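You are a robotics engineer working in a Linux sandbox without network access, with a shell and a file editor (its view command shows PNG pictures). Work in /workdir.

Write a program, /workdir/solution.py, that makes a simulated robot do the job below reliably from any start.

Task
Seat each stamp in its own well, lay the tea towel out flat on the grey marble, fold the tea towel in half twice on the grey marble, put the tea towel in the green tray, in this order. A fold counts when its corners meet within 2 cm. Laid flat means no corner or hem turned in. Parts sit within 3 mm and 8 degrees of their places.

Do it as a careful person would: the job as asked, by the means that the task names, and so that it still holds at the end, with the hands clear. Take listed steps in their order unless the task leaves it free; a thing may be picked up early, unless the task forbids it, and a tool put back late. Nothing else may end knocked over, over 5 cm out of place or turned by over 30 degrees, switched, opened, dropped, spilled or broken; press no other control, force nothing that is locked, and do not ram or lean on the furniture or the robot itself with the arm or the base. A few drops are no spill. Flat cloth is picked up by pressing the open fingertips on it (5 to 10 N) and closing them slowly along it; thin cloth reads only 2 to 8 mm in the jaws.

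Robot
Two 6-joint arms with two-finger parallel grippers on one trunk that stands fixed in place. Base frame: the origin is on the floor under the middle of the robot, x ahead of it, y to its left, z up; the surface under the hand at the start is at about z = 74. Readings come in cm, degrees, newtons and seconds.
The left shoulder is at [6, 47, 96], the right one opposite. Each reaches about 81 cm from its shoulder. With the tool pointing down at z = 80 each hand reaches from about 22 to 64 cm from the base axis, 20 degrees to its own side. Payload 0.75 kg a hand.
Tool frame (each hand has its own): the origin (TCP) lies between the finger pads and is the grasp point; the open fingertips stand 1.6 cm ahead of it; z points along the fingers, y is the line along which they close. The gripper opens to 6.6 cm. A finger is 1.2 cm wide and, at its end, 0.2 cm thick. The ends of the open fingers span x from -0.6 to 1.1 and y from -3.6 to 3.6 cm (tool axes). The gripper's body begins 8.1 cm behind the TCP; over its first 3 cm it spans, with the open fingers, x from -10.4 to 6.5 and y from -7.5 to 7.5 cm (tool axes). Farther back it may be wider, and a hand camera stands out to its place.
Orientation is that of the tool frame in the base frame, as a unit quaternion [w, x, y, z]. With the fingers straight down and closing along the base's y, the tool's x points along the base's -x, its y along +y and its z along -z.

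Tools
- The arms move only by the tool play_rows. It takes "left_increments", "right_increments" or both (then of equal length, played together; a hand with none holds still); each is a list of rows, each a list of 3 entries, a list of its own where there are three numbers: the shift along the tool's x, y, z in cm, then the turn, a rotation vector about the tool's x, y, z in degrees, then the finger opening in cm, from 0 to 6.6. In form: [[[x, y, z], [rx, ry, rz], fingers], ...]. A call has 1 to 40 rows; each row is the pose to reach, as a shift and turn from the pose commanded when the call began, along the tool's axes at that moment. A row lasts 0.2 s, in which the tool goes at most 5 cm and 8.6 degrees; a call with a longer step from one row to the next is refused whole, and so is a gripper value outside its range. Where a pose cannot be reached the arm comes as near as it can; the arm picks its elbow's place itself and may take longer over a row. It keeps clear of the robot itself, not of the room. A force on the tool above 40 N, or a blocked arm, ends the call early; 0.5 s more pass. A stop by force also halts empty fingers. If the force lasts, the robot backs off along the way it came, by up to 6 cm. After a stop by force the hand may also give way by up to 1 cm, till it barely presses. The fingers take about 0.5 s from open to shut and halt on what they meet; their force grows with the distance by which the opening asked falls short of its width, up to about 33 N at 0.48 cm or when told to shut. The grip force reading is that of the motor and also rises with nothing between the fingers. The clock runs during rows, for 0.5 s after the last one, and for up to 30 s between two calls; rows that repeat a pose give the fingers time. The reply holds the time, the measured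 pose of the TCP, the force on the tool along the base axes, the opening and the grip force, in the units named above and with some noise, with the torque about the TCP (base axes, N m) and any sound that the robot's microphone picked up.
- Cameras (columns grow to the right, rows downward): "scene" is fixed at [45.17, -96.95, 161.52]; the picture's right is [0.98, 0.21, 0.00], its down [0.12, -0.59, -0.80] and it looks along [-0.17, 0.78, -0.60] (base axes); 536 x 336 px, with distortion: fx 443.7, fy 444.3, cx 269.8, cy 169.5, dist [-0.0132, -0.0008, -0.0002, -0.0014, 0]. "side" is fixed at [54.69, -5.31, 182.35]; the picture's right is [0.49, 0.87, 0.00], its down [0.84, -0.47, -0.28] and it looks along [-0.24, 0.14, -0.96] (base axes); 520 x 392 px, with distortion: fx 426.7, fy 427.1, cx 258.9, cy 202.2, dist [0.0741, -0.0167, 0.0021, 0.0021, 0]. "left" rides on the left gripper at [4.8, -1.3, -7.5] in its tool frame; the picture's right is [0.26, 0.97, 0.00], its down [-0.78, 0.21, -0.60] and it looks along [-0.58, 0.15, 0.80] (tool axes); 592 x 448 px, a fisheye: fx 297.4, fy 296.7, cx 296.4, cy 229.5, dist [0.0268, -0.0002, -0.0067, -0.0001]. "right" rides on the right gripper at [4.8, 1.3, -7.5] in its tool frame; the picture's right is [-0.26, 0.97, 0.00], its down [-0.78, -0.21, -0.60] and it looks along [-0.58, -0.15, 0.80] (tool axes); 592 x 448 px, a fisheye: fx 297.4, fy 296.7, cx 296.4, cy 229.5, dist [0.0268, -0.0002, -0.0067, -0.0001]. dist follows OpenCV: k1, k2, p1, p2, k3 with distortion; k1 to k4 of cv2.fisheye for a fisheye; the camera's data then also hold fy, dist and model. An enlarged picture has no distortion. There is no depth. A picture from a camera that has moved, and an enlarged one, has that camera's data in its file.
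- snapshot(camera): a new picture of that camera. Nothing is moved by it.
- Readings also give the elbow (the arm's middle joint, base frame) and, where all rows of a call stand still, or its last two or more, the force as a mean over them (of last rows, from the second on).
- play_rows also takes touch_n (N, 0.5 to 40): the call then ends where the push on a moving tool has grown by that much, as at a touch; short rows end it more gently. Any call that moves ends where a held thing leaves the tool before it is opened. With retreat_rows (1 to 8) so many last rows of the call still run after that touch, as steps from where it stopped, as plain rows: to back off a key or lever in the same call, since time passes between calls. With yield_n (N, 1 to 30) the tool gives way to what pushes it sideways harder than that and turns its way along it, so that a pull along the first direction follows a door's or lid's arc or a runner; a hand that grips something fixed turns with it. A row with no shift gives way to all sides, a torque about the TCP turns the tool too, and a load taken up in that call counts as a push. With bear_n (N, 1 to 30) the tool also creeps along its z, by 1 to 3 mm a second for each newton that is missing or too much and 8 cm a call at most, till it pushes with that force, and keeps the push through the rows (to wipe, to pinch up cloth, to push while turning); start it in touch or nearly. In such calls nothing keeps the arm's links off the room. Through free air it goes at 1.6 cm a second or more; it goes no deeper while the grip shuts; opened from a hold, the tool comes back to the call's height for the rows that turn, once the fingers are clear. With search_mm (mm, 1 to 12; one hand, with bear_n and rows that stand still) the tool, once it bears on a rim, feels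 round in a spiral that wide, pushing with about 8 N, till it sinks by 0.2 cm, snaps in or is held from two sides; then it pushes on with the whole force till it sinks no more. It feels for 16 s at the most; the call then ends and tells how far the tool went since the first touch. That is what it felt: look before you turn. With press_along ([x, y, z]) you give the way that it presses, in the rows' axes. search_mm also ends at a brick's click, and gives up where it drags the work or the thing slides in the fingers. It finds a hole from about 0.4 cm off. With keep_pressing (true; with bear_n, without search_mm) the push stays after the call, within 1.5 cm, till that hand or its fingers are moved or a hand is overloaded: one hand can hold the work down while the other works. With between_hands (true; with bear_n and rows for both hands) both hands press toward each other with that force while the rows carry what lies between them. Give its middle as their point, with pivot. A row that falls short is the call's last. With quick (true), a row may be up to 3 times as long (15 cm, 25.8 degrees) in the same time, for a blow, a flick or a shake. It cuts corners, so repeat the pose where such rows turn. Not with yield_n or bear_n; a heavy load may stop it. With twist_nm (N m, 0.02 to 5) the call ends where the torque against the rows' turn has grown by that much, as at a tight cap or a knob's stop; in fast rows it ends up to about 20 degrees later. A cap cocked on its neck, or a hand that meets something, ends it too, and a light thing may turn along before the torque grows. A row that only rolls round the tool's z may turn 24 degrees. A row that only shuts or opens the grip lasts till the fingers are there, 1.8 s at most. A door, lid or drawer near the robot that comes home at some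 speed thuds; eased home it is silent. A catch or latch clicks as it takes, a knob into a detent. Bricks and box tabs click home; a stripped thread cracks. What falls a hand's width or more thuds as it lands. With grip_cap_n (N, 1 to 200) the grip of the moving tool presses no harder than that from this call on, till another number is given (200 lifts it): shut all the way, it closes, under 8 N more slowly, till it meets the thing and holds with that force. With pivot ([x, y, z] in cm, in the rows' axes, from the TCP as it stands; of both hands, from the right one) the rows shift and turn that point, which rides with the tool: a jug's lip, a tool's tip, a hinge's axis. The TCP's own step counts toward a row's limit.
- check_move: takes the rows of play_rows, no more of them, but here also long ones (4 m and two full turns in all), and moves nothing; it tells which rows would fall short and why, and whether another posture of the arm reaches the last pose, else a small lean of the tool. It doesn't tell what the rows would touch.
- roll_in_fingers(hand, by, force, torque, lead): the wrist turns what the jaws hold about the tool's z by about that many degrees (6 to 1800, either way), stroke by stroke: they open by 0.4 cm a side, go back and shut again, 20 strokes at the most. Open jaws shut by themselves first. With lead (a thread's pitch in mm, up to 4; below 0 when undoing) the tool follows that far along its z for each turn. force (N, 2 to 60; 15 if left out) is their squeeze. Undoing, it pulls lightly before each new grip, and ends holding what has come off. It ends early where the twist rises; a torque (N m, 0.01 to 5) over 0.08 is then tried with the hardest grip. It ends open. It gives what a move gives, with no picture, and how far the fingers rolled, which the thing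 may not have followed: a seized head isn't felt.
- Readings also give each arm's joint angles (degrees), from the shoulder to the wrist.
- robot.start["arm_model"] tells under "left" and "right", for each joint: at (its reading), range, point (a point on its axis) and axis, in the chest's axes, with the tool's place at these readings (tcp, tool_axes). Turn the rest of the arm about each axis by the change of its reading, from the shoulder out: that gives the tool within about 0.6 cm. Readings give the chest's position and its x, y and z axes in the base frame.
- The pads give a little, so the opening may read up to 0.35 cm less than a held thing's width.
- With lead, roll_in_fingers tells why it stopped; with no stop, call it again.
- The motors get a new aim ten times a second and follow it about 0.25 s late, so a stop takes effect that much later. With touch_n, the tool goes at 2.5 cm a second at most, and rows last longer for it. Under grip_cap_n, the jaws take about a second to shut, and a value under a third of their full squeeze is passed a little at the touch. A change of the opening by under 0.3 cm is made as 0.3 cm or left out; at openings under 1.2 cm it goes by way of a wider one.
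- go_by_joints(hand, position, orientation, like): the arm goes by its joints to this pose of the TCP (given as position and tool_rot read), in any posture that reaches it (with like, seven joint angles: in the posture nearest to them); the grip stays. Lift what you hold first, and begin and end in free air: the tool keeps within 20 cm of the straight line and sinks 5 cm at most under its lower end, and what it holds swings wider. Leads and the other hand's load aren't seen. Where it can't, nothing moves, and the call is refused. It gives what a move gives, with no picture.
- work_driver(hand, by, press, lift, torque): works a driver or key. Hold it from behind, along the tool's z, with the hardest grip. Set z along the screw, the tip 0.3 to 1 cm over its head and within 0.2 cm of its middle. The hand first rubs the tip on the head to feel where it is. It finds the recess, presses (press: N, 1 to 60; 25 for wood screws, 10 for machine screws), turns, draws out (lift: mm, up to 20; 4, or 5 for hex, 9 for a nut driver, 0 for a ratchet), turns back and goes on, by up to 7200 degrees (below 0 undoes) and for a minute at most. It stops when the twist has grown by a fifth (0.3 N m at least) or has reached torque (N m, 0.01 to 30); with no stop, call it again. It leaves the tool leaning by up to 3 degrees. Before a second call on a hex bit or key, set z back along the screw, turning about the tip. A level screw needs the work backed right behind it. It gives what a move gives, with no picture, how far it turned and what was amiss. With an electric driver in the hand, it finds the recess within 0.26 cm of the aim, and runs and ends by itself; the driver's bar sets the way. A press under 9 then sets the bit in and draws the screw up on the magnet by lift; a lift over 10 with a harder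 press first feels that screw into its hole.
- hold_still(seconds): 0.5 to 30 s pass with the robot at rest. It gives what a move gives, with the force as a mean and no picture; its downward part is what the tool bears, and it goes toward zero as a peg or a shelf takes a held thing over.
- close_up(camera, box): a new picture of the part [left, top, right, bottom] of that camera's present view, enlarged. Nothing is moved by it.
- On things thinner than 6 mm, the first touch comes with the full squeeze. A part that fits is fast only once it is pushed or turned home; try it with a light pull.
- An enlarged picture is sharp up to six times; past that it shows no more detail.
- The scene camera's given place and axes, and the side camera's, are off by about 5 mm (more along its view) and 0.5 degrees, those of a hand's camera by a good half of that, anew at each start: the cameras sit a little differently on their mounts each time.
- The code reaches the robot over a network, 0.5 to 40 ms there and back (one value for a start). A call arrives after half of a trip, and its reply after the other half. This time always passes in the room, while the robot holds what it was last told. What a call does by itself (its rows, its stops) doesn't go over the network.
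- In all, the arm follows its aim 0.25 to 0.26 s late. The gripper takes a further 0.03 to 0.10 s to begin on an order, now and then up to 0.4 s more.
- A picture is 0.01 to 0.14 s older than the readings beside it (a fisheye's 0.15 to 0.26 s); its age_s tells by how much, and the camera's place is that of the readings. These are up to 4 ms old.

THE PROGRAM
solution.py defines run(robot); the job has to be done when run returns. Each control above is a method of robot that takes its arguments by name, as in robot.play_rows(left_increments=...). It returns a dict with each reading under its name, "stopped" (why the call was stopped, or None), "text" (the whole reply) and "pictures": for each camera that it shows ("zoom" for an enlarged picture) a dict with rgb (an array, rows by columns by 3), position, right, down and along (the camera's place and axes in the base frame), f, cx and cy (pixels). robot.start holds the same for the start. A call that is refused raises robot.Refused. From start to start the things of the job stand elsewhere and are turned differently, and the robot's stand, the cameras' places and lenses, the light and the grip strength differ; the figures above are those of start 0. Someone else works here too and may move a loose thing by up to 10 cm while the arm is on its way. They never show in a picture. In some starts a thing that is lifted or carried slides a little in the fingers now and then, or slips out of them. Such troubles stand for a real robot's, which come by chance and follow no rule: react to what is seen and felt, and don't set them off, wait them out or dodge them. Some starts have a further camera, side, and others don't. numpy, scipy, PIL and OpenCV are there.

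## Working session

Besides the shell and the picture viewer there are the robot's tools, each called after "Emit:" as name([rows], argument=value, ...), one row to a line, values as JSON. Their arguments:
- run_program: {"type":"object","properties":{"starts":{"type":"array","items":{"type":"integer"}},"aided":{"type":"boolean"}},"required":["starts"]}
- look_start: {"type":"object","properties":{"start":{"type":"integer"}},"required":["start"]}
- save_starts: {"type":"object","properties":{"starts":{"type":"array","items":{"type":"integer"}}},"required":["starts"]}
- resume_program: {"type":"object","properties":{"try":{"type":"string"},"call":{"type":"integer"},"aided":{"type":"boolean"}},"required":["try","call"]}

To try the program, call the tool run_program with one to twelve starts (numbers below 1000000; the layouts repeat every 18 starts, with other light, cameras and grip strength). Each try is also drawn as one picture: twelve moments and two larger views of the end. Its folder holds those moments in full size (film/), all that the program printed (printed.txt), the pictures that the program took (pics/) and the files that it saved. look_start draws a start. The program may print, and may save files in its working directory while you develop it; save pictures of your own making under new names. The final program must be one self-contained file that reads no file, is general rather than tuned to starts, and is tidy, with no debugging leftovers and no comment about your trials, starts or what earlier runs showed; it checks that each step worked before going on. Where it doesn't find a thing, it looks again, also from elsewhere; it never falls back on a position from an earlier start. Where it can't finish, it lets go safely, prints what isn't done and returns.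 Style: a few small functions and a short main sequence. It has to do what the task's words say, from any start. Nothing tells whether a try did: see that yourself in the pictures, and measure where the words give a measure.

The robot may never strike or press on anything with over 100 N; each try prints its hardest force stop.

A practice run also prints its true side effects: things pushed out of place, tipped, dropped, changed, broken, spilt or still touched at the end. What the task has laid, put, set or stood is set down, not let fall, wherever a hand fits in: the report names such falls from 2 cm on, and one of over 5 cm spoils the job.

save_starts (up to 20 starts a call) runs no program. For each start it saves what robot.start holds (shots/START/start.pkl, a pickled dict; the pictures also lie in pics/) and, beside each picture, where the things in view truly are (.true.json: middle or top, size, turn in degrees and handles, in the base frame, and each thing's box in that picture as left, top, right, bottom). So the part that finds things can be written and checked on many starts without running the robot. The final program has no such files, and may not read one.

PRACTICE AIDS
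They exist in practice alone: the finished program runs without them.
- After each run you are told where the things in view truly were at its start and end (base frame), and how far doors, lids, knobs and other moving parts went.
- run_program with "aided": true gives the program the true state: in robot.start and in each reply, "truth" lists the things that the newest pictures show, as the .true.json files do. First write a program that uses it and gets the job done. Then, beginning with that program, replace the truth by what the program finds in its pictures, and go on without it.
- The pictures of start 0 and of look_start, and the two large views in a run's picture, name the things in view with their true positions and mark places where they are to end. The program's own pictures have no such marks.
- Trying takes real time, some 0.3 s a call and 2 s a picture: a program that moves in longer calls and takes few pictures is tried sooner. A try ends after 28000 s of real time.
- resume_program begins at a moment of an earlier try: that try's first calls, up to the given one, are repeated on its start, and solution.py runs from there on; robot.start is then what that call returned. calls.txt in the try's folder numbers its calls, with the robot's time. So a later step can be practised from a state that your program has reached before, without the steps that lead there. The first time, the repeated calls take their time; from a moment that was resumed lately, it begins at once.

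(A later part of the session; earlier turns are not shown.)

```bash
cd /workdir; cat dev/src/e_cloth.py
```

```text
# ---------------------------------------------------------------- handling cloth

TIPS = vec(0.25, 0, FINGERTIP)
INWARD = {"left": -90, "right": 90}
HEM, INSET = 2.2, 1.2
BLUE_LENGTH = LENGTH - WHITE_STRIPE
SPAN = BLUE_LENGTH - 2 * INSET


def box(middle, half):
    return np.array([at(middle + np.multiply(half, signs), TABLE) for signs in itertools.product((-1, 0, 1), repeat=2)])


def out_of_view(arms, hand, pose, points):
    """By how many pixels points would lie outside of the picture or behind the fingertips, with the tool at this pose."""
    camera = carried(arms.camera(hand), arms.pose(hand), pose)
    tips = project(camera, pose[0] + pose[1].apply([[1.1, -3.3, FINGERTIP], [1.1, 3.3, FINGERTIP]]))
    spots = project(camera, points)
    return max(0, -3 * spots.min(), (spots[:, 1] - np.polyval(np.polyfit(*tips.T, 1), spots[:, 0])).max())


def overlook(arms, hand, points, yaw=0):
    """A picture of these points, from as low and as nearly overhead as will show them best."""
    centre, yaw, views = points.mean(0)[:2], yaw + 15 * SIGN[hand], []
    for height, back in itertools.product(range(87, 130, 5), range(-2, 24, 3)):
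        place = at(centre - back * way(yaw) - max(height - 93, 0) / 2.5 * way(heading(hand, centre)), height)
        turn = upright(hand, place, yaw)
        if room(hand, place, turn) >= 5 and place[0] > 10:
            views.append((out_of_view(arms, hand, (place, turn), points), place, turn))
            if views[-1][0] == 0:
                break
    if not views:
        raise Trouble("there is no place to look from")
    arms.fingers(hand, OPEN)
    arms.jump(hand, *min(views, key=lambda view: view[0])[1:])
    return arms.look(hand, points)


def find_tray(arms, near):
    for offset in ((0, 0), (0, 0), (0, 14), (0, -16), (0, -32)):
        seen = see_tray(overlook(arms, "left", box(near + offset, TRAY / 2 + 3), -90))
        if seen and np.abs(seen[1] - TRAY).max() < 1.5:
            return seen[0], seen[2]
        near = seen[0] if seen else near
    raise Trouble("the green tray was not found")


class Site:
    """Where the marble and the tray are, and the stretch of marble that the tray leaves free."""

    def __init__(self, arms):
        arms.park("right")
        sightings = []
        for y in (15, 30, 0, -15):
            sightings.append(see_marble(overlook(arms, "left", box(vec(41, y), MARBLE / 2 + 2))))
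            self.marble, contrast = max(sightings, key=lambda seen: seen[1])
            if contrast > 0.12:
                break
        self.tray, self.tray_turn = find_tray(arms, self.marble + [0, 32])
        self.edge = self.marble[0] - MARBLE[0] / 2 - 2
        self.low = self.marble[1] - MARBLE[1] / 2
        self.middle = min(self.marble[1], (self.low + placed(box(vec(0, 0), TRAY / 2 - [1, 0]), np.r_[self.tray, 0, self.tray_turn, 0, 0])[:, 1].min()) / 2)

    def off_tray(self, places):
        """How far outside of the tray's rim places are."""
        return (np.abs((places - self.tray) @ np.transpose([way(self.tray_turn), way(self.tray_turn + 90)])) - TRAY / 2).max(-1)

    def is_open(self, spot):
        """Whether the fingers can come down on the worktop here."""
        return spot[0] > self.edge + 5.6 and spot[1] > self.low + 0.3 and self.off_tray(spot) > 1


def survey(arms, site):
    """The towel as it lies on the marble."""
    if not holds_cloth(arms, "right"):
        arms.park("right")
    pictures = [overlook(arms, "left", box(site.marble + [side * 10.5, 0], (10.5, MARBLE[1] / 2 + 1))) for side in (-1, 1)]
    return Towel(pictures, site.marble - MARBLE / 2 - 6, site.marble + MARBLE / 2 + 6)


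def tips_at(hand, point, yaw=None, lean=0):
    """The stop of a path that has the fingertips at a point."""
    turn = upright(hand, point + [0, 0, FINGERTIP], yaw, lean)
    return point - turn.apply(TIPS), turn, None


def carry(arms, paths, step=2.0):
    """Follow paths with cloth in the hands."""
    if not arms.follow(paths, step):
        raise Trouble("the arms were held up")
    if not all(holds_cloth(arms, hand) for hand in paths):
        raise Trouble("the towel slipped out of the fingers")


def holds_cloth(arms, hand):
    return arms.grip[hand] == 0 and arms.gap(hand) > 0.07


def pinch_turn(hand, spot, yaw, towards, least=0, most=34):
    """The most upright turn, leaning toward one of these bearings, with which the fingertips reach a spot."""
    turns = (tool(yaw, lean, toward) for lean in np.arange(least, most + 1, 2) for toward in towards)
    return next((turn for turn in turns if room(hand, at(spot, TABLE) - turn.apply(TIPS), turn) >= 4), None)


def pinch(arms, hand, spot, turn, width, force=6, thickness=0.3):
    """Press the open fingertips on the cloth and close them along it."""
    slant = width / 2 * abs(turn.apply([0, 1, 0])[2])
    point = at(spot, TABLE + 0.5 + thickness + slant) - turn.apply(TIPS)
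    here, over = arms.goal(hand)[0], point + [0, 0, 5]
    arms.follow({hand: [(at(over, max(here[2], over[2])), upright(hand, at(over, max(here[2], over[2]))), width), (over, turn, None)]})
    if not arms.sink(hand, point, 1 + thickness):
        raise Trouble("the fingers met something beside the towel")
    press = dict(bear_n=force, press_along=turn.inv().apply([0, 0, -1]).tolist())
    arms.fingers(hand, *[width] * 5, **press)
    for _ in range(3):
        if arms.fingers(hand, arms.gap(hand) * 2 / 3, arms.gap(hand) / 3, 0, 0, **press):
            break
    arms.grip[hand] = 0


def lift(arms, *hands):
    """Raise the pinched cloth a little. False if a hand comes up empty."""
    arms.follow({hand: [(arms.goal(hand)[0] + [0, 0, 3], None, None)] for hand in hands}, step=1)
    for hand in HANDS:
        arms.recover_aim(hand)
    return all(holds_cloth(arms, hand) for hand in hands)


def let_go(arms, *hands, ahead=2.0):
    """Open the fingers and draw them off the cloth, over the edge that they held."""
    goals = {hand: arms.goal(hand)[0] for hand in hands}
    arms.follow({hand: [(None, None, 2.0)] * 3 + [(goals[hand] + [ahead, 0, 1.2], None, None)] for hand in hands}, step=0.8)
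    arms.follow({hand: [tips_at(hand, goals[hand] + [ahead / 2, -3 * SIGN[hand], 8], yaw_of(arms, hand), 10)[:2] + (OPEN,)] for hand in hands})


def lay(arms, site, lanes, depth, reach, low=1.7, lean=0):
    """Hang the cloth before the worktop and draw it up over the edge until the fingertips are at x = reach."""
    path = [(site.edge + 4, depth + 3), (site.edge - 4, depth + 2), (site.edge - 4, depth - 3.5),
            (site.edge + 2, depth - 6), (reach - 11, low + 3), (reach, low)]
    carry(arms, {hand: [tips_at(hand, vec(x, y, TABLE + z), yaw_of(arms, hand), lean) for x, z in path] for hand, y in lanes.items()}, step=1.8)


def set_down(arms, site):
    """Lower whatever the hands still hold onto the marble, and open them."""
    holding = [hand for hand in HANDS if holds_cloth(arms, hand)]
    for hand in HANDS:
        if hand not in holding:
            arms.follow({hand: [(None, None, 3.0), (at(arms.goal(hand)[0], max(arms.goal(hand)[0][2], 88)), None, OPEN)]})
            arms.park(hand)
    if holding:
        places = {"left": vec(38, site.middle + 8), "right": vec(34, site.low + 10)}
        arms.follow({hand: [tips_at(hand, at(places[hand], z), INWARD[hand]) for z in (100, TABLE + 5)] for hand in holding})
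        let_go(arms, *holding)


# ---------------------------------------------------------------- spreading the towel

def corner_grip(site, hand, corner, width=3.4):
    """Spot and turn for pinching up the long hem by a corner; None if that is out of reach."""
    spot = corner.place + INSET * corner.along + (width / 2 + BESIDE[0]) * corner.across
    yaw = bearing(corner.along)
    turn = pinch_turn(hand, spot, yaw, [yaw, yaw + 180])
    return (spot, turn) if turn is not None and site.is_open(spot) else None


BESIDE = [0.0]


def take_corner(arms, site, hand, near, reach, suits=lambda corner: True):
    """Pick up the best corner that a close look shows within some cm of a place; gives it, or None."""
    for width in (3.4, 4.2, 5.0):
        for _ in range(3):
            picture = view_from_above(arms, hand, near, 89 + reach / 2, 0, box(near, reach + 6))
            corners = [c for c in Towel([picture], near - reach - 8, near + reach + 8).corners()
                       if c.score > 0.45 and norm(c.place - near) < reach and suits(c) and corner_grip(site, hand, c, width)]
            if not corners:
                return None
            corner, centred = corners[0], norm(corners[0].place - near) < 4
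            near, reach = corner.place, 5
            if centred:
                break
        pinch(arms, hand, *corner_grip(site, hand, corner, width), width, force=2 * width)
        if lift(arms, hand):
            return corner
        arms.fingers(hand, OPEN)
    return None


def take_fold(arms, site, towel):
    """Pinch the towel with the left hand where it comes nearest to the tray."""
    inner = towel.points[cv2.erode(np.uint8(towel.shape), disc(2.5)) > 0][:, :2]
    for spot in sorted(inner[::7], key=site.off_tray):
        turn = pinch_turn("left", spot, site.tray_turn - 90, [-90])
        if turn is not None and site.is_open(spot) and site.off_tray(spot) > 3:
            view_from_above(arms, "left", spot, 90)
            pinch(arms, "left", spot, turn, 5.5, force=10, thickness=1.5)
            return lift(arms, "left")
    return False


def take_anywhere(arms, site, towel):
    """Pick the towel up with the left hand, by a corner if it shows one and lies clear of the tray."""
    corners = [] if site.off_tray(towel.places).min() < 0.3 else [c for c in towel.corners() if corner_grip(site, "left", c)]
    if not (any(take_corner(arms, site, "left", corner.place, 6) for corner in corners[:2]) or take_fold(arms, site, towel)):
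        raise Trouble("the towel could not be picked up")


EDGE_DRAG = [True]


def take_lowest_corner(arms, site):
    """Let the towel hang from the left hand, trail its lower end before the right hand, and take the corner there."""
    lane, tips = max(site.low + 9, 0), arms.goal("left")[0]
    carry(arms, {"left": [tips_at("left", at(tips, TABLE + 28))]}, step=2.5)
    for yaw, height, senses in ((-135, 32, [1]), (45, 32, [1]), (-45, 26, [1]), (-135, 22, [1, -1])):
        arms.park("right")
        trail(arms, site, lane, yaw, height)
        corner = take_corner(arms, site, "right", vec(33, lane + 5), 12, lambda corner: corner.sense in senses)
        if corner:
            return corner
    raise Trouble("no second corner of the towel was found")


def trail(arms, site, lane, yaw, height):
    start = site.edge - 2.5 if EDGE_DRAG[0] else site.edge + 8
    carry(arms, {"left": [tips_at("left", vec(start + 10, lane, TABLE + 55)), tips_at("left", vec(start, lane, TABLE + 56), yaw)]}, step=3)
    arms.wait(1)
    path = [(start, lane, 45), (start + 12, lane + 4, 42)] * EDGE_DRAG[0] + [(50, lane + 14, height)]
    carry(arms, {"left": [tips_at("left", vec(x, y, TABLE + z), yaw) for x, y, z in path]})


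def tips_apart(poses):
    return norm(np.subtract(*[point + turn.apply(TIPS) for point, turn in map(poses, HANDS)]))


def stretch(arms, right, yaws, least, most):
    """Hang the towel between the hands and part them until it is taut; gives their distance then."""
    first = np.clip(tips_apart(arms.pose) - 1, least, most - 3)
    ends = {"right": right, "left": right + [0, first, 0]}
    halfway = {hand: at((arms.goal(hand)[0] + ends[hand]) / 2, TABLE + 24) for hand in HANDS}
    carry(arms, {hand: [(halfway[hand], upright(hand, halfway[hand], yaw_of(arms, hand)), None), tips_at(hand, ends[hand], yaws[hand])] for hand in HANDS})
    for span in np.linspace(first, most, int((most - first) / 1.2) + 2)[1:]:
        carry(arms, {"left": [tips_at("left", right + [0, span, 0], yaws["left"])], "right": [(None, None, None)]})
        if tips_apart(arms.goal) - tips_apart(arms.pose) > 0.8:
            break
    return tips_apart(arms.pose)


def yaw_of(arms, hand):
    """The yaw that the hand would have if it were set upright."""
    x, y, _, _ = arms.goal(hand)[1].as_quat()
    return wrap(2 * np.degrees(np.arctan2(-x, y)))


def open_triangle(arms, site):
    """Lay the towel down double between the hands, and bring the left hand to the tip of the upper flap."""
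    turn = 90 - bearing(arms.goal("left")[0] - arms.goal("right")[0])
    yaws = {"left": yaw_of(arms, "left") + turn, "right": 60}
    span = stretch(arms, vec(40, site.low + 1, TABLE + 32), yaws, 24, 49) - 1
    path = [(54, 30, span), (54, 28, span), (35, 10, span), (site.edge + 7, 2.5, min(span, 41))]
    carry(arms, {hand: [tips_at(hand, vec(x, site.low + 1 + (hand == "left") * width, TABLE + z), yaws[hand]) for x, z, width in path]
                 for hand in HANDS}, step=3.5)
    let_go(arms, "left", ahead=0)
    held = arms.goal("right")[0][:2]

    def suits(corner):
        return corner.sense < 0 and 32 < norm(held - corner.place) < 46 and corner.along @ unit(held - corner.place) > 0.8
    if not any(take_corner(arms, site, "left", corner.place, 5, suits) for corner in survey(arms, site).corners() if suits(corner)):
        raise Trouble("no long edge of the towel lies free")


def long_edge(site, towel):
    """Two corners with the far long edge between them, if the hands can reach them."""
    corners = [corner for corner in towel.corners() if corner.score > 0.5]
    for left, right in itertools.permutations(corners, 2):
        chord = left.place - right.place
        if (36 < norm(chord) < LENGTH + 1 and chord[1] > 20 and min(right.along @ unit(chord), -left.along @ unit(chord)) > 0.8
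                and right.sense > 0 > left.sense and corner_grip(site, "left", left) and corner_grip(site, "right", right)):
            return {"right": right, "left": left}
    return None


def spread(arms, site):
    """Lay the towel out flat; gives how it then lies."""
    for _ in range(ROUNDS[0]):
        towel = survey(arms, site)
        if towel.misfit(BLUE_LENGTH, WIDTH) < 1.0:
            return towel
        try:
            edge = long_edge(site, towel)
            if edge:
                if not all(take_corner(arms, site, hand, corner.place, 4) for hand, corner in edge.items()):
                    raise Trouble("the corners of the towel were not caught")
            else:
                take_anywhere(arms, site, towel)
                take_lowest_corner(arms, site)
                open_triangle(arms, site)
            right = site.middle - SPAN / 2
            span = stretch(arms, vec(site.edge + 8, right, TABLE + 33), INWARD, 30, SPAN + 0.5)
            lay(arms, site, {"right": right, "left": right + span - 0.6}, WIDTH - HEM - 1.5, site.edge + 30.5, low=1.5)
            let_go(arms, *HANDS)
        except Trouble as trouble:
            print(f"{trouble}; starting anew")
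            set_down(arms, site)
    survey(arms, site)
    raise Trouble("the towel could not be laid flat")


ROUNDS = [2]
```

```bash
cd /workdir; cat dev/src/f_fold.py; cat dev/dbg.py; cat solution.py; cat runs/059_start5/solution.py
```

```text
# ---------------------------------------------------------------- folding the towel

FOLD = dict(near=1.8, rwidth=4.2, rforce=9, hook=None, width=4.2, force=9, tent=5.0, back=0, carry=9, lean=45, inside=1.7, outside=1.4)


def level_turn(hand, spot, yaw, toward, least=0):
    """A turn for pinching with both fingertips on the cloth."""
    turn = pinch_turn(hand, spot, yaw, [toward], least)
    if turn is None:
        raise Trouble("the towel lies out of reach")
    return turn


def in_right_reach(site, spot, line):
    return spot[0] > site.edge + 6.5 and pinch_turn("right", spot, line, [line], most=12) is not None


def slide_into_reach(arms, site, near, far):
    """While the left hand holds the far end of a line, push its near end to where the right hand can pinch it."""
    middle, span = (near + far) / 2, norm(far - near)
    goal = next(spot for spot in np.linspace(near, vec(site.edge + 11, 2), 20) if in_right_reach(site, spot - [0.5, -1.5], bearing(middle - spot)))
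    inset = max(site.edge + 6 - near[0], 0)
    right, left = ([spot + length * unit(middle - spot) for spot in np.linspace(near, goal, 5)] for length in (inset, span))
    arms.fingers("right", 0)
    arms.jump("right", *tips_at("right", at(right[0], TABLE + 10))[:2])
    arms.follow({"right": [tips_at("right", at(right[0], TABLE + z)) for z in (2, -0.2)]}, step=1.2)
    arms.follow({"right": [tips_at("right", at(spot, TABLE - 0.2)) for spot in right],
                 "left": [tips_at("left", at(spot, TABLE + 1.2), bearing(spot - middle)) for spot in left]}, step=1.2)
    arms.follow({"right": [(arms.goal("right")[0] + [0, 0, 3], None, None), (None, None, OPEN)]})
    return goal, goal + span * unit(middle - goal)


def take_line(arms, site, near, far, width, force, tent, find_again):
    """Pinch the towel at both ends of a line; gives where they then are."""
    line = bearing(far - near)
    arms.jump("left", *tips_at("left", at(far, TABLE + 10), line)[:2])
    pinch(arms, "left", far, level_turn("left", far, line, line), width, force)
    arms.shift("left", vec(0, 0, 1))
    arms.recover_aim("left")
    if not in_right_reach(site, near, line):
        near, far = slide_into_reach(arms, site, near, far)
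        line = bearing(far - near)
        near = find_again(Towel([view_from_above(arms, "right", near, 88, 0, box(near, 8))], near - 10, near + 10), near, way(line))
    else:
        arms.jump("right", *tips_at("right", at(near - 3 * way(line), TABLE + 8), line, 12)[:2])
    if tent:
        arms.shift("left", at(-0.4 * way(line), tent - 1), step=1)
    if FOLD["hook"]: FOLD["hook"]()
    pinch(arms, "right", near, level_turn("right", near, line, line, 8), FOLD["rwidth"] if tent else width, FOLD["rforce"] if tent else force, 0.6)
    if not lift(arms, "right") or not holds_cloth(arms, "left"):
        raise Trouble("the towel's ends were not both caught")
    return near, far


def hang_and_lay(arms, site, near, far, depth, reach, margin):
    """Lift the towel by the line between the hands, turn that along the worktop's edge and lay it down double."""
    line, middle, half = bearing(far - near), (near + far) / 2, norm(far - near) / 2
    end = vec(site.edge + 10, site.low + half + margin)
    stages = [(middle + share * (end - middle), line + share * (90 - line), TABLE + z, share * 12)
              for share, z in ((0, 6), (0, depth + 2), (0.5, depth + 3), (1, depth + 3))]
    carry(arms, {hand: [tips_at(hand, at(spot - SIGN[hand] * half * way(turn), z), turn, max(tilt, 8 * (hand == "right"))) for spot, turn, z, tilt in stages] for hand in HANDS})
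    lay(arms, site, {hand: end[1] - SIGN[hand] * half for hand in HANDS}, depth - 1.2, reach, lean=12)


def fold_across(arms, site, towel):
    """Bring the short edges of the flat towel together."""
    middle, _, along, across = towel.frame()
    hem = towel.hem_end()

    def on_middle(seen, spot, forward, end=-1):
        side = way(bearing(forward) + 90)
        spot = seen.white_stripe(spot - hem * WHITE_STRIPE / 2 * side, side) + hem * WHITE_STRIPE / 2 * side
        return seen.end_of(spot, end * forward) - end * 2.2 * forward
    near, far = (on_middle(towel, middle + hem * WHITE_STRIPE / 2 * along + end * 12 * across, across, end) for end in (-1, 1))
    hang_and_lay(arms, site, *take_line(arms, site, near, far, 3.4, 6, 0, on_middle), LENGTH / 2, site.edge + 26.5, 3.6)
    let_go(arms, *HANDS)
    return see_folded(arms, site, vec(site.edge + 17, site.low + 16), (LENGTH / 2 - WHITE_STRIPE, WIDTH))


def fold_along(arms, site, half):
    """Fold the doubled towel once more, square to its first fold."""
    a, b, c, d = half.quadrilateral()
    far, near = sorted([(a + b) / 2, (c + d) / 2], key=lambda spot: -spot[0])
    forward = unit(far - near)
    ends = take_line(arms, site, near + FOLD["near"] * forward, far - 1.8 * forward, FOLD["width"], FOLD["force"], FOLD["tent"], lambda seen, spot, forward: spot)
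    hang_and_lay(arms, site, *ends, WIDTH / 2, site.edge + 20, 6)


def see_folded(arms, site, near, size):
    arms.park("right")
    picture = overlook(arms, "left", box(near, np.divide(size, 2) + 2))
    return Towel([picture], np.maximum(near - 20, [0, site.low - 1]), near + 20, TABLE + 0.3)
"""dev helpers: logging arms, state save/restore for resume"""
import sys,time,pickle,os,glob
sys.path.insert(0,'/workdir/dev')
import main
from main import *
np.set_printoptions(precision=2,suppress=True,linewidth=200)
T0=time.time()
_call=Arms.call
def call(self,control,**k):
    r=_call(self,control,**k)
    extra=[l for l in r['text'].split('\n') if l and not l.startswith(('time','left_','right_','chest','left joints','right joints','stops so'))]
    if extra: print('   note:',r['time'],control,extra)
    return r
Arms.call=call
def show(a,tag,*hs):
    print(f"[{a.read['time']:.1f}s/{time.time()-T0:.0f}s] {tag}",*[f"{h} at {a.pose(h)[0]} off {a.pose(h)[0]-a.goal(h)[0]} F{a.read[h+'_force']} gap {a.gap(h)} q{a.joints(h).round().astype(int)}" for h in hs])
def thing(src,name):
    for t in (src.read if isinstance(src,Arms) else src).get('truth') or []:
        if t['name']==name: return t
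def keep(name,obj): pickle.dump(obj,open(name+'.pkl','wb'))
def load(run,name): return pickle.load(open(glob.glob(f'/workdir/runs/{run}*/{name}.pkl')[0],'rb'))
def quiet():
    sys.stdout=open('log.txt','w',buffering=1)
def draw(pic,solids,pose,spots=None):
    im=np.array(pic['rgb']).copy()
    if spots is not None:
        for u,v in spots.astype(int): im[v,u]=(0,255,255)
    for s in solids:
        c=project(pic,placed(s,pose)); cv2.polylines(im,[np.int32(cv2.convexHull(np.float32(c))*16)],True,(0,0,0),1,cv2.LINE_AA,4)
    return im
NPIC=[0]
def save(tag,im):
    os.makedirs('dbg',exist_ok=True); NPIC[0]+=1; cv2.imwrite(f'dbg/{NPIC[0]:03d}_{tag}.jpg',np.ascontiguousarray(im[...,::-1])); return NPIC[0]
def short(v):
    if isinstance(v,np.ndarray): return str(v) if v.size<25 else f'array{v.shape}'
    if isinstance(v,(tuple,list)): return '('+', '.join(short(x) for x in v[:8])+')'
    if isinstance(v,Rot): return 'R'
    if isinstance(v,dict): return 'pic' if 'rgb' in v else '{'+', '.join(f'{k}:{short(x)}' for k,x in v.items())+'}'
    if isinstance(v,Arms): return ''
    if isinstance(v,float): return f'{v:.2f}'
    return str(v)
ARMS=[None]
def trace(*names):
    for n in names:
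        def wrapf(f,n):
            def g(*a,**k):
                if a and isinstance(a[0],Arms): ARMS[0]=a[0]
                try: r=f(*a,**k)
                except Trouble as e:
                    print(f'[{ARMS[0].read["time"]:.0f}s] {n} raised',e); raise
                A=ARMS[0]
                print(f'[{A.read["time"] if A else 0:.0f}s/{time.time()-T0:.0f}] {n}{short([x for x in a if isinstance(x,str)])} ->',short(r)); return r
            return g
        setattr(main,n,wrapf(getattr(main,n),n))
def watch_fits():
    _fo=main.fit_outline
    def fo(picture,solids,spots,g,f):
        r=_fo(picture,solids,spots,g,f); n=save('fit',draw(picture,solids,r[0],spots)); keep(f'dbg/{n:03d}',(picture,g,f)); print('     fit',n,r[0],round(r[1],2),'moved',r[0]-g[0]); return r
    main.fit_outline=fo

def watch_moves():
    _lo=Arms.lower_onto
    def lo(s,h,p,R,**k):
        r=_lo(s,h,p,R,**k); print('     lower_onto miss',s.pose(h)[0]-p,s.gap(h)); return r
    Arms.lower_onto=lo
    _ph=main.press_home
    def ph(a,seat,turn):
        r=_ph(a,seat,turn); print('     press_home',r,a.pose('right')[0]-seat,a.read['right_force']); return r
    main.press_home=ph

# ---- checkpoints for resume_program
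def ncalls():
    return NC[0]
NC=[0]
class Counting:
    def __init__(s,robot): s._r=robot; s.start=robot.start; s.Refused=robot.Refused
    def __getattr__(s,n):
        f=getattr(s._r,n)
        def g(**k):
            NC[0]+=1; r=f(**k); LAST[0]=r; return r
        return g
LAST=[None]
def checkpoint(a,tag,**extra):
    a.wait(); st={k:v for k,v in a.__dict__.items() if k!='robot'}
    keep('cp_'+tag,dict(state=st,start=a.robot.start,n=NC[0],extra=extra)); print('CHECKPOINT',tag,'call',NC[0],'time',a.read['time'])
def begin(robot):
    """Arms, and the extras of the checkpoint if this is a resumed run"""
    quiet(); r=Counting(robot)
    if robot.start['time']<0.01: a=Arms(r); ARMS[0]=a; return a,None
    for f in sorted(glob.glob('/workdir/runs/*/cp_*.pkl')):
        c=pickle.load(open(f,'rb')); rd=c['state']['read']
        if abs(rd['time']-robot.start['time'])<0.3 and norm(vec(*rd['left_position'])-robot.start['left_position'])<0.3 and norm(vec(*rd['right_position'])-robot.start['right_position'])<0.3:
            r.start=c['start']; a=Arms(r); a.__dict__.update(c['state']); a.read.update(robot.start); NC[0]=c['n']; ARMS[0]=a; print('resumed',f); return a,dict(c['extra'],tag=f.split('cp_')[1][:-4])
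    raise SystemExit('no checkpoint')
def corners(a):
    t=thing(a,'tea towel'); return None if t is None else np.array(t['own_corners'])
def towel(a,tag=''):
    t=thing(a,'tea towel'); print('   towel',tag,*((t['own_corners'],t['lies_open'],'top',t['top_z']) if t else ['unseen']))
def shot(a,tag,pic):
    n=save(tag,pic['rgb']); keep(f'dbg/{n:03d}_{tag}',dict(pic=pic,towel=thing(a,'tea towel'),truth=a.read.get('truth')))
_look=Arms.look
def look(s,*x,**k):
    p=_look(s,*x,**k)
    if LAST[0] and LAST[0].get('truth'): s.read['truth']=LAST[0]['truth']
    return p
Arms.look=look
def draw_towel(T,C=None,true=None):
    im=T.rgb.copy(); px=lambda p:tuple(np.int32((np.asarray(p)[:2]-T.points[0,0,:2])[::-1]*SCALE).tolist())
    cv2.drawContours(im,cv2.findContours(np.uint8(T.shape),cv2.RETR_EXTERNAL,cv2.CHAIN_APPROX_NONE)[0],-1,(255,255,0),1)
    for s,c,l,w,_ in C or []:
        if s<0.45: continue
        cv2.line(im,px(c),px(c+5*l),(255,0,0),2); cv2.line(im,px(c),px(c+2.5*w),(0,255,0),2); cv2.putText(im,'%d'%(100*s),px(c-2*l-2*w),0,0.45,(0,0,0),1,cv2.LINE_AA)
    for i,c in enumerate([] if true is None else true): cv2.circle(im,px(c),3,(255,0,255),-1)
    return im
def tray(a,tag=''):
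    t=thing(a,'green tray'); print('   tray',tag,t and {k:v for k,v in t.items() if k not in('name','box','size')})
def variant(name):
    os.makedirs('/workdir/locks',exist_ok=True)
    for i in range(99):
        try: os.mkdir(f'/workdir/locks/{name}_{i}'); print('VARIANT',i,time.strftime('%H:%M:%S')); return i
        except FileExistsError: pass
def survey_dbg(a,yc,tag):
    a.follow({h:[(None,None,OPEN)] for h in HANDS}); a.park('right')
    area=np.array([[x,yc+y,74] for x in (21,61) for y in (-26,0,26)],float)
    pic=overlook(a,area); shot(a,tag,pic); towel(a); return pic
def P(h,p,yaw=None,g=None): return (p,upright(h,p,yaw),g)
def meet(a):
    c=corners(a); print('   meet 03/12',norm(c[0]-c[3]).round(1),norm(c[1]-c[2]).round(1),'01/23',norm(c[0]-c[1]).round(1),norm(c[2]-c[3]).round(1),'02/13',norm(c[0]-c[2]).round(1),norm(c[1]-c[3]).round(1))
def pinch2(a,h,spot,turn,width,force=6):
    point = at(spot, TABLE + 0.8) - turn.apply(TIPS)
    a.follow({h: [(point + [0, 0, 4], turn, width), (point, None, None)]}, step=1.5)
    down = turn.inv().apply([0, 0, -1]).tolist()
    a.fingers(h, *[width] * 5, bear_n=force, press_along=down)
    for _ in range(3):
        g=a.gap(h); ok=a.fingers(h, g/2, 0, 0, bear_n=force, press_along=down)
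        if ok: break
def TP(h,p,yaw=None,g=None):
    """pose that puts the fingertips at p"""
    R=upright(h,p+[0,0,1.65],yaw); return (p-R.apply(TIPS),R,g)

def watch_cloth():
    """log the towel steps with the truth"""
    def after(name,f):
        g0=getattr(main,name)
        def g(*a,**k):
            A=a[0]
            try: r=g0(*a,**k)
            except Trouble as e: print(f'[{A.read["time"]:.0f}s] {name} raised',e); raise
            print(f'[{A.read["time"]:.0f}s/{time.time()-T0:.0f}] {name}',*[x for x in a if isinstance(x,str)],end=' '); f(A,a,r); return r
        setattr(main,name,g)
    def tw(A):
        t=thing(A,'tea towel'); return 'unseen' if t is None else f"{t['own_corners']} {t['lies_open']} top {t['top_z']}".replace(', ',',')
    def pin(A,a,r):
        h=a[1]; p,R=A.pose(h); tip=p+R.apply(TIPS); c=corners(A)
        print('spot',a[2].round(1),'miss',(tip-at(a[2],74)).round(1),'lean',round(np.degrees(np.arccos(-R.apply([0,0,1])[2]))),'w',a[4],'gap',A.gap(h),'' if c is None else f'nearest c{norm(c-tip).argmin()} {norm(c-tip).min():.1f}')
    after('pinch',pin)
    after('lift',lambda A,a,r:print(r,[A.gap(h) for h in a[1:]],tw(A)))
    after('stretch',lambda A,a,r:print(round(r,1),[A.gap(h) for h in HANDS],tw(A)))
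    after('trail',lambda A,a,r:print(a[3:],tw(A)))
    after('lay',lambda A,a,r:print(tw(A)))
    after('let_go',lambda A,a,r:print(tw(A)))
    after('take_corner',lambda A,a,r:print(r and (round(r.score,2),r.sense)))
    after('find_tray',lambda A,a,r:print(r,(thing(A,'green tray') or {}).get('centre'),(thing(A,'green tray') or {}).get('yaw')))
    def sv(A,a,r):
        print('sides',norm(np.roll(r.quadrilateral(),-1,0)-r.quadrilateral()),'misfit',round(r.misfit(42.8,30.2),2),round(r.misfit(42.8,15.1),2),'hem',r.hem_end(),tw(A))
    after('survey',sv)
    after('see_folded',lambda A,a,r:print('sides',norm(np.roll(r.quadrilateral(),-1,0)-r.quadrilateral()),'misfit',round(r.misfit(max(a[3]),min(a[3])),2),tw(A),corner_gap(A)))
    after('slide_into_reach',lambda A,a,r:print(r,tw(A)))
    _i=Towel.__init__
    def init(s,pic,low,high,height=TABLE):
        A=ARMS[0]; n=NPIC[0]+1; os.makedirs('dbg',exist_ok=True); keep(f'dbg/{n:03d}',dict(pic=pic,low=low,high=high,height=height,towel=thing(A,'tea towel')))
        try: _i(s,pic,low,high,height)
        except Trouble: save('none',pic[0]['rgb']); raise
        caller=sys._getframe(1).f_code.co_name
        save(caller,draw_towel(s,s.corners() if caller in('survey','take_corner') else None,corners(A)))
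    Towel.__init__=init
def corner_gap(a):
    c=corners(a); return None if c is None else f'MAX {norm(c[:,None]-c).max():.1f} 01/23 {norm(c[0]-c[1]):.1f} {norm(c[2]-c[3]):.1f} 03/12 {norm(c[0]-c[3]):.1f} {norm(c[1]-c[2]):.1f}'

def watch_carry():
    g0=main.carry
    def g(a,paths,*x,**k):
        g0(a,paths,*x,**k); t=thing(a,'tea towel'); print('     carried',[(a.pose(h)[0].round(1).tolist(),a.gap(h)) for h in paths],t and str(t['own_corners']).replace(', ',','))
    main.carry=g
def flat_state(a,site,run,n):
    d=pickle.load(open(f'/workdir/runs/{run}/dbg/{n:03d}.pkl','rb')); return Towel(d['pic'],d['low'],d['high'],d['height'])

def st(a,tag): t=thing(a,'tea towel'); print('   ',tag,t and str(t['own_corners']).replace(', ',','),t and t['top_z'],corner_gap(a))
def leaned(p,yaw,lean,toward): R=tool(yaw,lean,toward); return (p-R.apply(TIPS),R,None)
def tips(a,h): p,R=a.goal(h); return p+R.apply(TIPS)
def watch_sink():
    _s=Arms.sink
    def s(a,h,*x,**k):
        r=_s(a,h,*x,**k); print('     sink miss',(a.pose(h)[0]-a.goal(h)[0]).round(2)); return r
    Arms.sink=s
import sys; sys.path.insert(0,'/workdir/dev')
from dbg import *
def run(robot):
    a,cp=begin(robot); site=cp['site']; seen=cp['seen']; h='left'
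    try:
        q=seen.quadrilateral(); far,near=sorted([(q[0]+q[1])/2,(q[2]+q[3])/2],key=lambda s:-s[0]); f=unit(far-near); line=bearing(f)
        spot=near+1.6*f; R=tool(line); P=lambda z:at(spot,74+z)-R.apply(TIPS)
        a.jump(h,P(8),R); a.move(h,P(2.5)); a.lower_onto(h,P(1.0),R,0.1)
        def pic(tag): save(tag,a.look(h,around(at(spot,74),3.6,2.5))['rgb'])
        def ys(tag,c0): c=corners(a); print(tag,'gap',a.gap(h),'z %.2f'%(a.pose(h)[0][2]-75.65),'F',a.read[h+'_force'][2],'top in',(c[0,1]-c0[0,1]).round(1),(c0[3,1]-c[3,1]).round(1),'bottom in',(c[1,1]-c0[1,1]).round(1),(c0[2,1]-c[2,1]).round(1),'top',thing(a,'tea towel')['top_z'])
        pic('before'); c0=corners(a)
        for force,n in ((6,3),(6,9),(14,3),(14,9),(24,9)):
            press=dict(bear_n=force)
            a.fingers(h,*[6.6]*5,**press); ys(f'F{force} n{n} open',c0); c0=corners(a)
            a.fingers(h,*np.linspace(6.6,3.9,n+1)[1:],**press); ys(f'F{force} n{n} shut',c0); pic(f'F{force}n{n}')
            if force==24: break
            a.fingers(h,*np.linspace(3.9,6.6,5)[1:],**press)
        a.move(h,P(0.9),step=0.5); ys('raised',c0); pic('raised')
        a.fingers(h,3,2,1,0,0); ys('closed',c0); pic('closed'); a.shift(h,vec(0,0,4)); ys('lifted',c0); pic('lifted')
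    except (Trouble,robot.Refused) as e:
        print('FAILED',repr(e))
    except Exception:
        import traceback; print(traceback.format_exc())
import sys; sys.path.insert(0,'/workdir/dev')
from dbg import *
def carry_in(a,site,spot,off,high=9,lean=40):
    into=way(site.tray_turn+90); t=site.tray_turn
    path=[(spot+[3,2],3,10),(spot+[6,8],3,40),(spot+[3,16],3,70)]
    main.carry(a,{'left':[tips_at('left',at(p,74+z),turn+off) for p,z,turn in path]},1.5); st(a,'turned'); save('turned',a.robot.snapshot(camera='scene')['pictures']['scene']['rgb'])
    path=[(site.tray-17*into,high,85+t),(site.tray-7*into,high,90+t),(site.tray,6,90+t)]
    main.carry(a,{'left':[tips_at('left',at(p,74+z),turn+off) for p,z,turn in path]},1.5); st(a,'over')
    R=tool(t+90+off,lean,t-90)
    main.carry(a,{'left':[(at(site.tray+6*into,76.2)-R.apply(TIPS),R,None)]},1.2); st(a,'in')
    a.follow({'left':[(None,None,2.0)]*3+[(a.goal('left')[0]-R.apply([0,0,6]),None,None)]},step=1); tray(a)
    pic=overlook(a,'left',box(site.tray,(14,11)),-90); save('end',pic['rgb']); st(a,'end')
def run(robot):
    a,cp=begin(robot); site=cp['site']; tag=cp['tag']; seen=cp['seen']; v=variant('r059')
    watch_cloth(); watch_sink(); F=main.FOLD
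    def peek():
        a.fingers('right',OPEN); save('tent',a.look('right')['rgb']); towel(a)
    F['hook']=peek
    try:
        if tag=='half':
            watch_carry(); main.fold_along(a,site,seen); st(a,'laid')
            main.carry(a,{h:[leaned(tips(a,h)+[0.5,0,0],90,25,180-SIGN[h]*20)] for h in HANDS},1); st(a,'leaned')
            main.carry(a,{h:[(a.goal(h)[0]+[0,0,5],None,None),(a.goal(h)[0]+[0,0,-0.3],None,None)] for h in HANDS},1); st(a,'bobbed')
            main.let_go(a,*HANDS)
            seen=main.see_folded(a,site,vec(35,site.low+15),(16,22)); checkpoint(a,'packet',site=site,seen=seen)
        middle,size,along,across=seen.frame(); crest=seen.end_of(middle,across); line=bearing(across)
        spot=crest-1.0*across
        main.pinch(a,'left',spot,level_turn('left',spot,line,line),3.6,10,0.8); main.lift(a,'left'); st(a,'gripped')
        carry_in(a,site,spot,0)
    except (Trouble,robot.Refused) as e:
        print('FAILED',repr(e))
    except Exception:
        import traceback; print(traceback.format_exc())
```

```bash
cd /workdir; cat dev/src/c_stamps.py; cat runs/052_start5/solution.py; cat dev/brief.py; cat dev/build.py; ls runs | tail -30
```

```text
def colour_spots(picture):
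    """Name and place of each patch that has a stamp's colour and about its size."""
    eye = picture["position"]
    points = grid(eye - 35, eye + 35, RIM, 5)
    label = tints(redraw(picture, points))
    spots = []
    for index, name in enumerate(STAMPS):
        parts, count = ndimage.label(ndimage.binary_opening(label == index, np.ones((3, 3))))
        for part in range(1, count + 1):
            patch = points[parts == part]
            if 2.5 < len(patch) / 25 < 30 and np.ptp(patch, axis=0).max() < 9 and norm(patch.mean(0) - eye) < 1.7 * (eye[2] - RIM):
                spots.append((name, patch.mean(0)))
    return spots


def holder_among(spots):
    """The pose of the holder that puts most wells at spots of their colours; None unless five are."""
    best, most = None, 4.0
    for (one, here), (two, there) in itertools.combinations(spots, 2):
        if one != two:
            turn = bearing(there - here) - bearing(np.subtract(STAMPS[two][2], STAMPS[one][2]))
            holder = np.r_[here - rz(turn).apply(at(STAMPS[one][2], 0)), wrap(turn), 0, 0]
            score = sum(max(0, 1 - (norm(place - well_place(holder, name)) / 2) ** 2) for name, place in spots)
            if score > most:
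                best, most = holder, score
    return best


def around(point, reach, height=STAMP_HEIGHT):
    return point[:3] + list(itertools.product((-reach, reach), (-reach, reach), (0, height)))


# ---------------------------------------------------------------- seating the stamps

STAMP_HAND = "right"
GRASP_HEIGHT = 3.3
CARRY_HEIGHT = WELL_FLOOR + STAMP_HEIGHT + 0.9


def view_from_above(arms, hand, point, height, spin=0, near=None):
    """A picture in which the point shows clear of the fingers; enlarged to what is near it, if that is given."""
    yaw = heading(hand, point) + spin
    place = at(point[:2] + 1.5 * way(yaw), height)
    turn = upright(hand, place, yaw)
    if norm(arms.goal(hand)[0] - place) > 25:
        arms.jump(hand, place, turn)
    else:
        arms.follow({hand: [(at(arms.goal(hand)[0], max(arms.goal(hand)[0][2], 84)), None, None), (place, turn, None)]})
    return arms.look(hand, near)


def measure_holder(arms, holder, empty):
    """Pose of the holder from a close look at its empty wells; None if it is not about there."""
    picture = view_from_above(arms, STAMP_HAND, holder, 93, 0, around(holder, 10, 0))
    for _ in range(3):
        holder, fit = see_wells(picture, holder, empty, (2, 2, 0.02, 10, 0.01, 0.01))
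    return holder if fit > 0.5 else None


def find_holder(arms, empty, last=None):
    """Pose of the holder: where it last was, or else sought along the worktop."""
    holder = None if last is None else measure_holder(arms, last, empty)
    for y in (-22, -8, -36, 6):
        if holder is None:
            rough = holder_among(colour_spots(view_from_above(arms, STAMP_HAND, vec(43, y), 99, 60)))
            holder = None if rough is None else measure_holder(arms, rough, empty)
    if holder is None:
        raise Trouble("the stamp holder was not found")
    return holder


def loose_stamps(arms, holder, wanted):
    """Rough places of the stamps on and about the board, from as many views as it takes to see the wanted one."""
    board, places = holder[:3] - [13, 0, 0], {}
    for offset, spin in (((0, 0), 0), ((0, -7), 60), ((4, 10), -30), ((12, 0), 0), ((0, -14), 0), ((-3, 16), 0)):
        spots = colour_spots(view_from_above(arms, STAMP_HAND, board[:2] + offset, 99, spin))
        for name, place in sorted(spots, key=lambda spot: norm(spot[1] - board)):
            if norm(place - well_place(holder, name)) > 2.5 and np.abs(place - board).max() < 21:
                places.setdefault(name, place)
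        if wanted in places:
            break
    return places


def measure_stamp(arms, name, place):
    """Pose of a standing stamp from a close look."""
    for _ in range(2):
        guess = vec(*place[:2], BOARD, 0, 0, 0)
        picture = view_from_above(arms, STAMP_HAND, place, 85.5, 0, around(guess, 4))
        place, fit = see_stamp(picture, name, guess, (3, 3, 1, 30, 1, 1), any_turn=True)
        if fit > 0.5 and norm((place - guess)[:2]) < 1.5:
            if abs(place[2] - BOARD) < 0.45 and norm(place[4:]) < 4:
                place = see_stamp(picture, name, vec(*place[:2], BOARD, place[3], 0, 0), (1, 1, 0.01, 10, 0.01, 0.01))[0]
            return place
        if fit < 0.3:
            break
    raise Trouble(f"the {name} stamp was not seen standing where it was expected")


def grasp_turn(name, stamp, holder):
    """How to take the stamp so that the hand also reaches the well with the stamp lined up."""
    well, period = well_place(holder, name), STAMPS[name][1]
    twist = wrap(holder[3] - stamp[3], period)
    twists = (0, 30, -30) if period == 1 else (twist, twist - np.sign(twist) * period)
    for lean, spin, twist in itertools.product((0, 10, 15, 20, 25, 30), (0, 25, -25, 50, -50), twists):
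        placing = tool(heading(STAMP_HAND, well) + spin, lean)
        taking = rz(-twist) * placing
        poses = [(at(place, z), turn) for place, turn in ((stamp, taking), (well, placing)) for z in (78, 85)]
        if all(room(STAMP_HAND, *pose) > 6 and inverse(STAMP_HAND, *pose)[4] > 15 for pose in poses):
            return taking, twist
    raise Trouble(f"the {name} stamp is out of reach")


def take_stamp(arms, name, stamp, turn):
    """Grip the knob and lift the stamp clear of the others; gives the tool's pose at the grip."""
    hand, knob = STAMP_HAND, stamp[:3] + [0, 0, GRASP_HEIGHT]
    arms.follow({hand: [(knob + [0, 0, 5], turn, 3.8), (knob + [0, 0, 3.2], None, None)]})
    if not arms.sink(hand, knob):
        raise Trouble(f"the fingers met something over the {name} stamp")
    arms.fingers(hand, 3.0, 2.4, 0, 0)
    grasp = arms.pose(hand)
    if abs(arms.gap(hand) - 2 * KNOB) > 0.5 or not arms.move(hand, at(knob, CARRY_HEIGHT + GRASP_HEIGHT), step=1.5):
        raise Trouble(f"the {name} stamp did not stay in the fingers")
    return grasp


def ridden(pose, old, new):
    """Pose of a thing after the tool that holds it has gone from one pose to another."""
    turn = new[1] * old[1].inv()
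    whole = turn * Rot.from_rotvec(np.radians([pose[4], pose[5], 0])) * rz(pose[3])
    up = whole.apply([0, 0, 1])
    tilt = np.arccos(np.clip(up[2], -1, 1)) * unit([-up[1], up[0], 0])
    spin = bearing((Rot.from_rotvec(-tilt) * whole).apply([1, 0, 0]))
    return np.r_[new[0] + turn.apply(pose[:3] - old[0]), spin, np.degrees(tilt[:2])]


def tool_for(pose, held, point, spin):
    """Pose of the tool that stands a thing, seen at a pose with the tool at held, upright at a point."""
    turn = rz(spin) * Rot.from_rotvec(-np.radians([pose[4], pose[5], 0]))
    return point + turn.apply(held[0] - pose[:3]), turn * held[1]


def inspect_held(arms, name, stamp, held, twist, well):
    """Carry the stamp to where it hides its well from the camera, and see how it sits in the fingers."""
    hand = STAMP_HAND
    point, turn = tool_for(stamp, held, at(well, CARRY_HEIGHT), twist)
    sight = carried(arms.camera(hand), arms.pose(hand), (point, turn))["position"] - at(well, CARRY_HEIGHT)
    point = point + at(sight, 0) * (CARRY_HEIGHT - WELL_FLOOR) / sight[2]
    arms.follow({hand: [(at(arms.goal(hand)[0], point[2]), None, None), (point, turn, None)]}, step=2)
    arms.wait()
    guess, held = ridden(stamp, held, arms.pose(hand)), arms.pose(hand)
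    if arms.gap(hand) < KNOB:
        raise Trouble(f"the {name} stamp slipped out of the fingers")
    return (*see_stamp(arms.look(hand, around(guess, 3.2)), name, guess, (1, 1, 0.2, 10, 0.5, 0.5), fingers=held), held)


def press_home(arms, seat, turn):
    """Lower the held stamp until the tool is at seat. False if it meets something above that."""
    hand, hover = STAMP_HAND, seat + [0, 0, RIM - WELL_FLOOR + 0.35]
    arms.move(hand, seat + [0, 0, 4.5], turn)
    if arms.sink(hand, hover) and arms.lower_onto(hand, hover, turn):
        arms.shift(hand, seat - hover - [0, 0, 0.25], step=0.3)
    return arms.pose(hand)[0][2] < seat[2] + 0.45 and arms.gap(hand) > KNOB


def let_go_stamp(arms):
    arms.fingers(STAMP_HAND, 2.4, 3.2, 3.2)
    arms.shift(STAMP_HAND, vec(0, 0, 5), step=1.5)
    arms.fingers(STAMP_HAND, OPEN)


def seat_stamp(arms, name, stamp, holder, spare):
    """Put a stamp into its well; if it will not go in, stand it at the spare place."""
    hand, well = STAMP_HAND, well_place(holder, name)
    turn, twist = grasp_turn(name, stamp, holder)
    taken = held = take_stamp(arms, name, stamp, turn)
    for _ in range(2):
        stamp, fit, held = inspect_held(arms, name, stamp, held, twist, well)
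        twist = wrap(holder[3] - stamp[3], STAMPS[name][1])
        if fit > 0.5 and press_home(arms, *tool_for(stamp, held, at(well, WELL_FLOOR), twist)):
            return let_go_stamp(arms)
    point = at(spare, BOARD + GRASP_HEIGHT)
    arms.follow({hand: [(at(arms.goal(hand)[0], held[0][2]), None, None), (at(point, held[0][2]), taken[1], None),
                        (point + [0, 0, 3], None, None)]})
    arms.sink(hand, point - [0, 0, 0.3])
    raise Trouble(f"the {name} stamp did not go into its well")


def is_seated(arms, name, holder):
    guess = np.r_[at(well_place(holder, name), WELL_FLOOR), holder[3:]]
    picture = view_from_above(arms, STAMP_HAND, guess, 86, 0, around(guess, 3.5))
    stamp, fit = see_stamp(picture, name, guess, (1, 1, 1, 10, 1, 1), sunk=True)
    return fit > 0.5 and norm((stamp - guess)[:2]) < 0.45 and stamp[2] < WELL_FLOOR + 0.5 and norm(stamp[4:]) < 6


def seat_stamps(arms):
    """Seat every stamp; gives the names of those that are not."""
    todo, places, first, holder = list(STAMPS), {}, {}, None
    for name in list(STAMPS) * 4:
        if name not in todo:
            continue
        holder = find_holder(arms, todo, holder)
        try:
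            if name not in places:
                places = {**places, **loose_stamps(arms, holder, name)}
            stamp = measure_stamp(arms, name, places.pop(name, well_place(holder, name)))
            seat_stamp(arms, name, stamp, holder, first.setdefault(name, stamp))
            if is_seated(arms, name, holder):
                todo.remove(name)
        except Trouble as trouble:
            print(f"{trouble}; looking again")
            let_go_stamp(arms)
            holder = None
    return todo
import sys; sys.path.insert(0,'/workdir/dev')
from dbg import *
def run(robot):
    a,cp=begin(robot); watch_cloth(); v=variant('r052')
    main.EDGE_DRAG[0]=v%2==0; main.BESIDE[0]=(0.3,-0.5)[v//2%2]; print('edge drag',main.EDGE_DRAG,'beside',main.BESIDE)
    try:
        if cp is None:
            main.calibrate(a); site=main.Site(a); print('site',site.marble,site.tray); checkpoint(a,'site',site=site); tag='site'
        else: site,tag=cp['site'],cp['tag']
        towel=main.spread(a,site); hem=towel.hem_end(); checkpoint(a,'flat',site=site)
        strip=main.fold_lengthwise(a,site,towel); checkpoint(a,'fold1',site=site,hem=hem)
        packet=main.fold_across(a,site,strip,hem); checkpoint(a,'fold2',site=site,hem=hem)
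        main.put_in_tray(a,site,packet,hem); tray(a)
    except (Trouble,robot.Refused) as e:
        print('FAILED',repr(e))
    except Exception:
        import traceback; print(traceback.format_exc())
"""condensed log: python3 dev/brief.py runs/052_start3 ..."""
import sys,re,ast,numpy as np
for d in sys.argv[1:]:
    out=[]
    for l in open(d+'/log.txt'):
        l=l.strip(); m=re.match(r'\[(\d+)s(/\d+)?\] (\w+)(.*)',l)
        cs=re.search(r'(\[\[.*?\]\]) ([\d.]+) top ([\d.]+)',l)
        if not m:
            if l.startswith(('CHECK','site','VARIANT')): continue
            out.append('\n  !'+l[:110]+'\n '); continue
        t,_,n,r=m.groups()
        if 'raised' in r: continue
        if n=='pinch':
            g=re.search(r'(\w+) spot \[(.*?)\].*lean (\d+) w ([\d.]+) gap ([\d.]+) ?(nearest (c\d) ([\d.]+))?',r); out.append(f"{g[1][0].upper()}:{g[7]}@{g[8]}/w{g[4]}/l{g[3]}")
        elif n=='lift': out.append(('ok' if 'True' in r else 'MISS')+re.search(r'\[[\d., ]+\]',r)[0]+';')
        elif n=='take_corner': out.append('none;' if 'None' in r else r.split('(')[-1].replace('np.float64(','').replace(')','').replace(' ','')+';')
        elif n=='trail': out.append('trail')
        elif n=='stretch': out.append('span'+r.split()[0]+';')
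        elif n=='survey': out.append(f"\n  {t}s SURVEY {cs[2] if cs else ''} mis"+re.search(r'misfit ([\d.]+ [\d.]+)',r)[1]+' z'+(str([round(c[2]-74.1,1) for c in ast.literal_eval(cs[1])]).replace(' ','') if cs else '')+' |')
        elif n=='see_packet': out.append(f"\n  {t}s PACKET "+r[r.index('misfit'):][:170])
    print(d,' '.join(out),'END',t,_)
import glob
open('/workdir/dev/main.py','w').write('\n\n'.join(open(f).read() for f in sorted(glob.glob('/workdir/dev/src/*.py'))))
040_start13
041_start13
042_start13
043_start13
044_start13
045_start13
046_start13
047_start13
048_start13
049_start13
050_start13
051_start13
051_start2
051_start8
052_start0
052_start1
052_start13
052_start3
052_start4
052_start5
052_start8
052_start9
053_start5
054_start5
055_start5
056_start5
057_start5
058_start5
059_start5
060_start5
```

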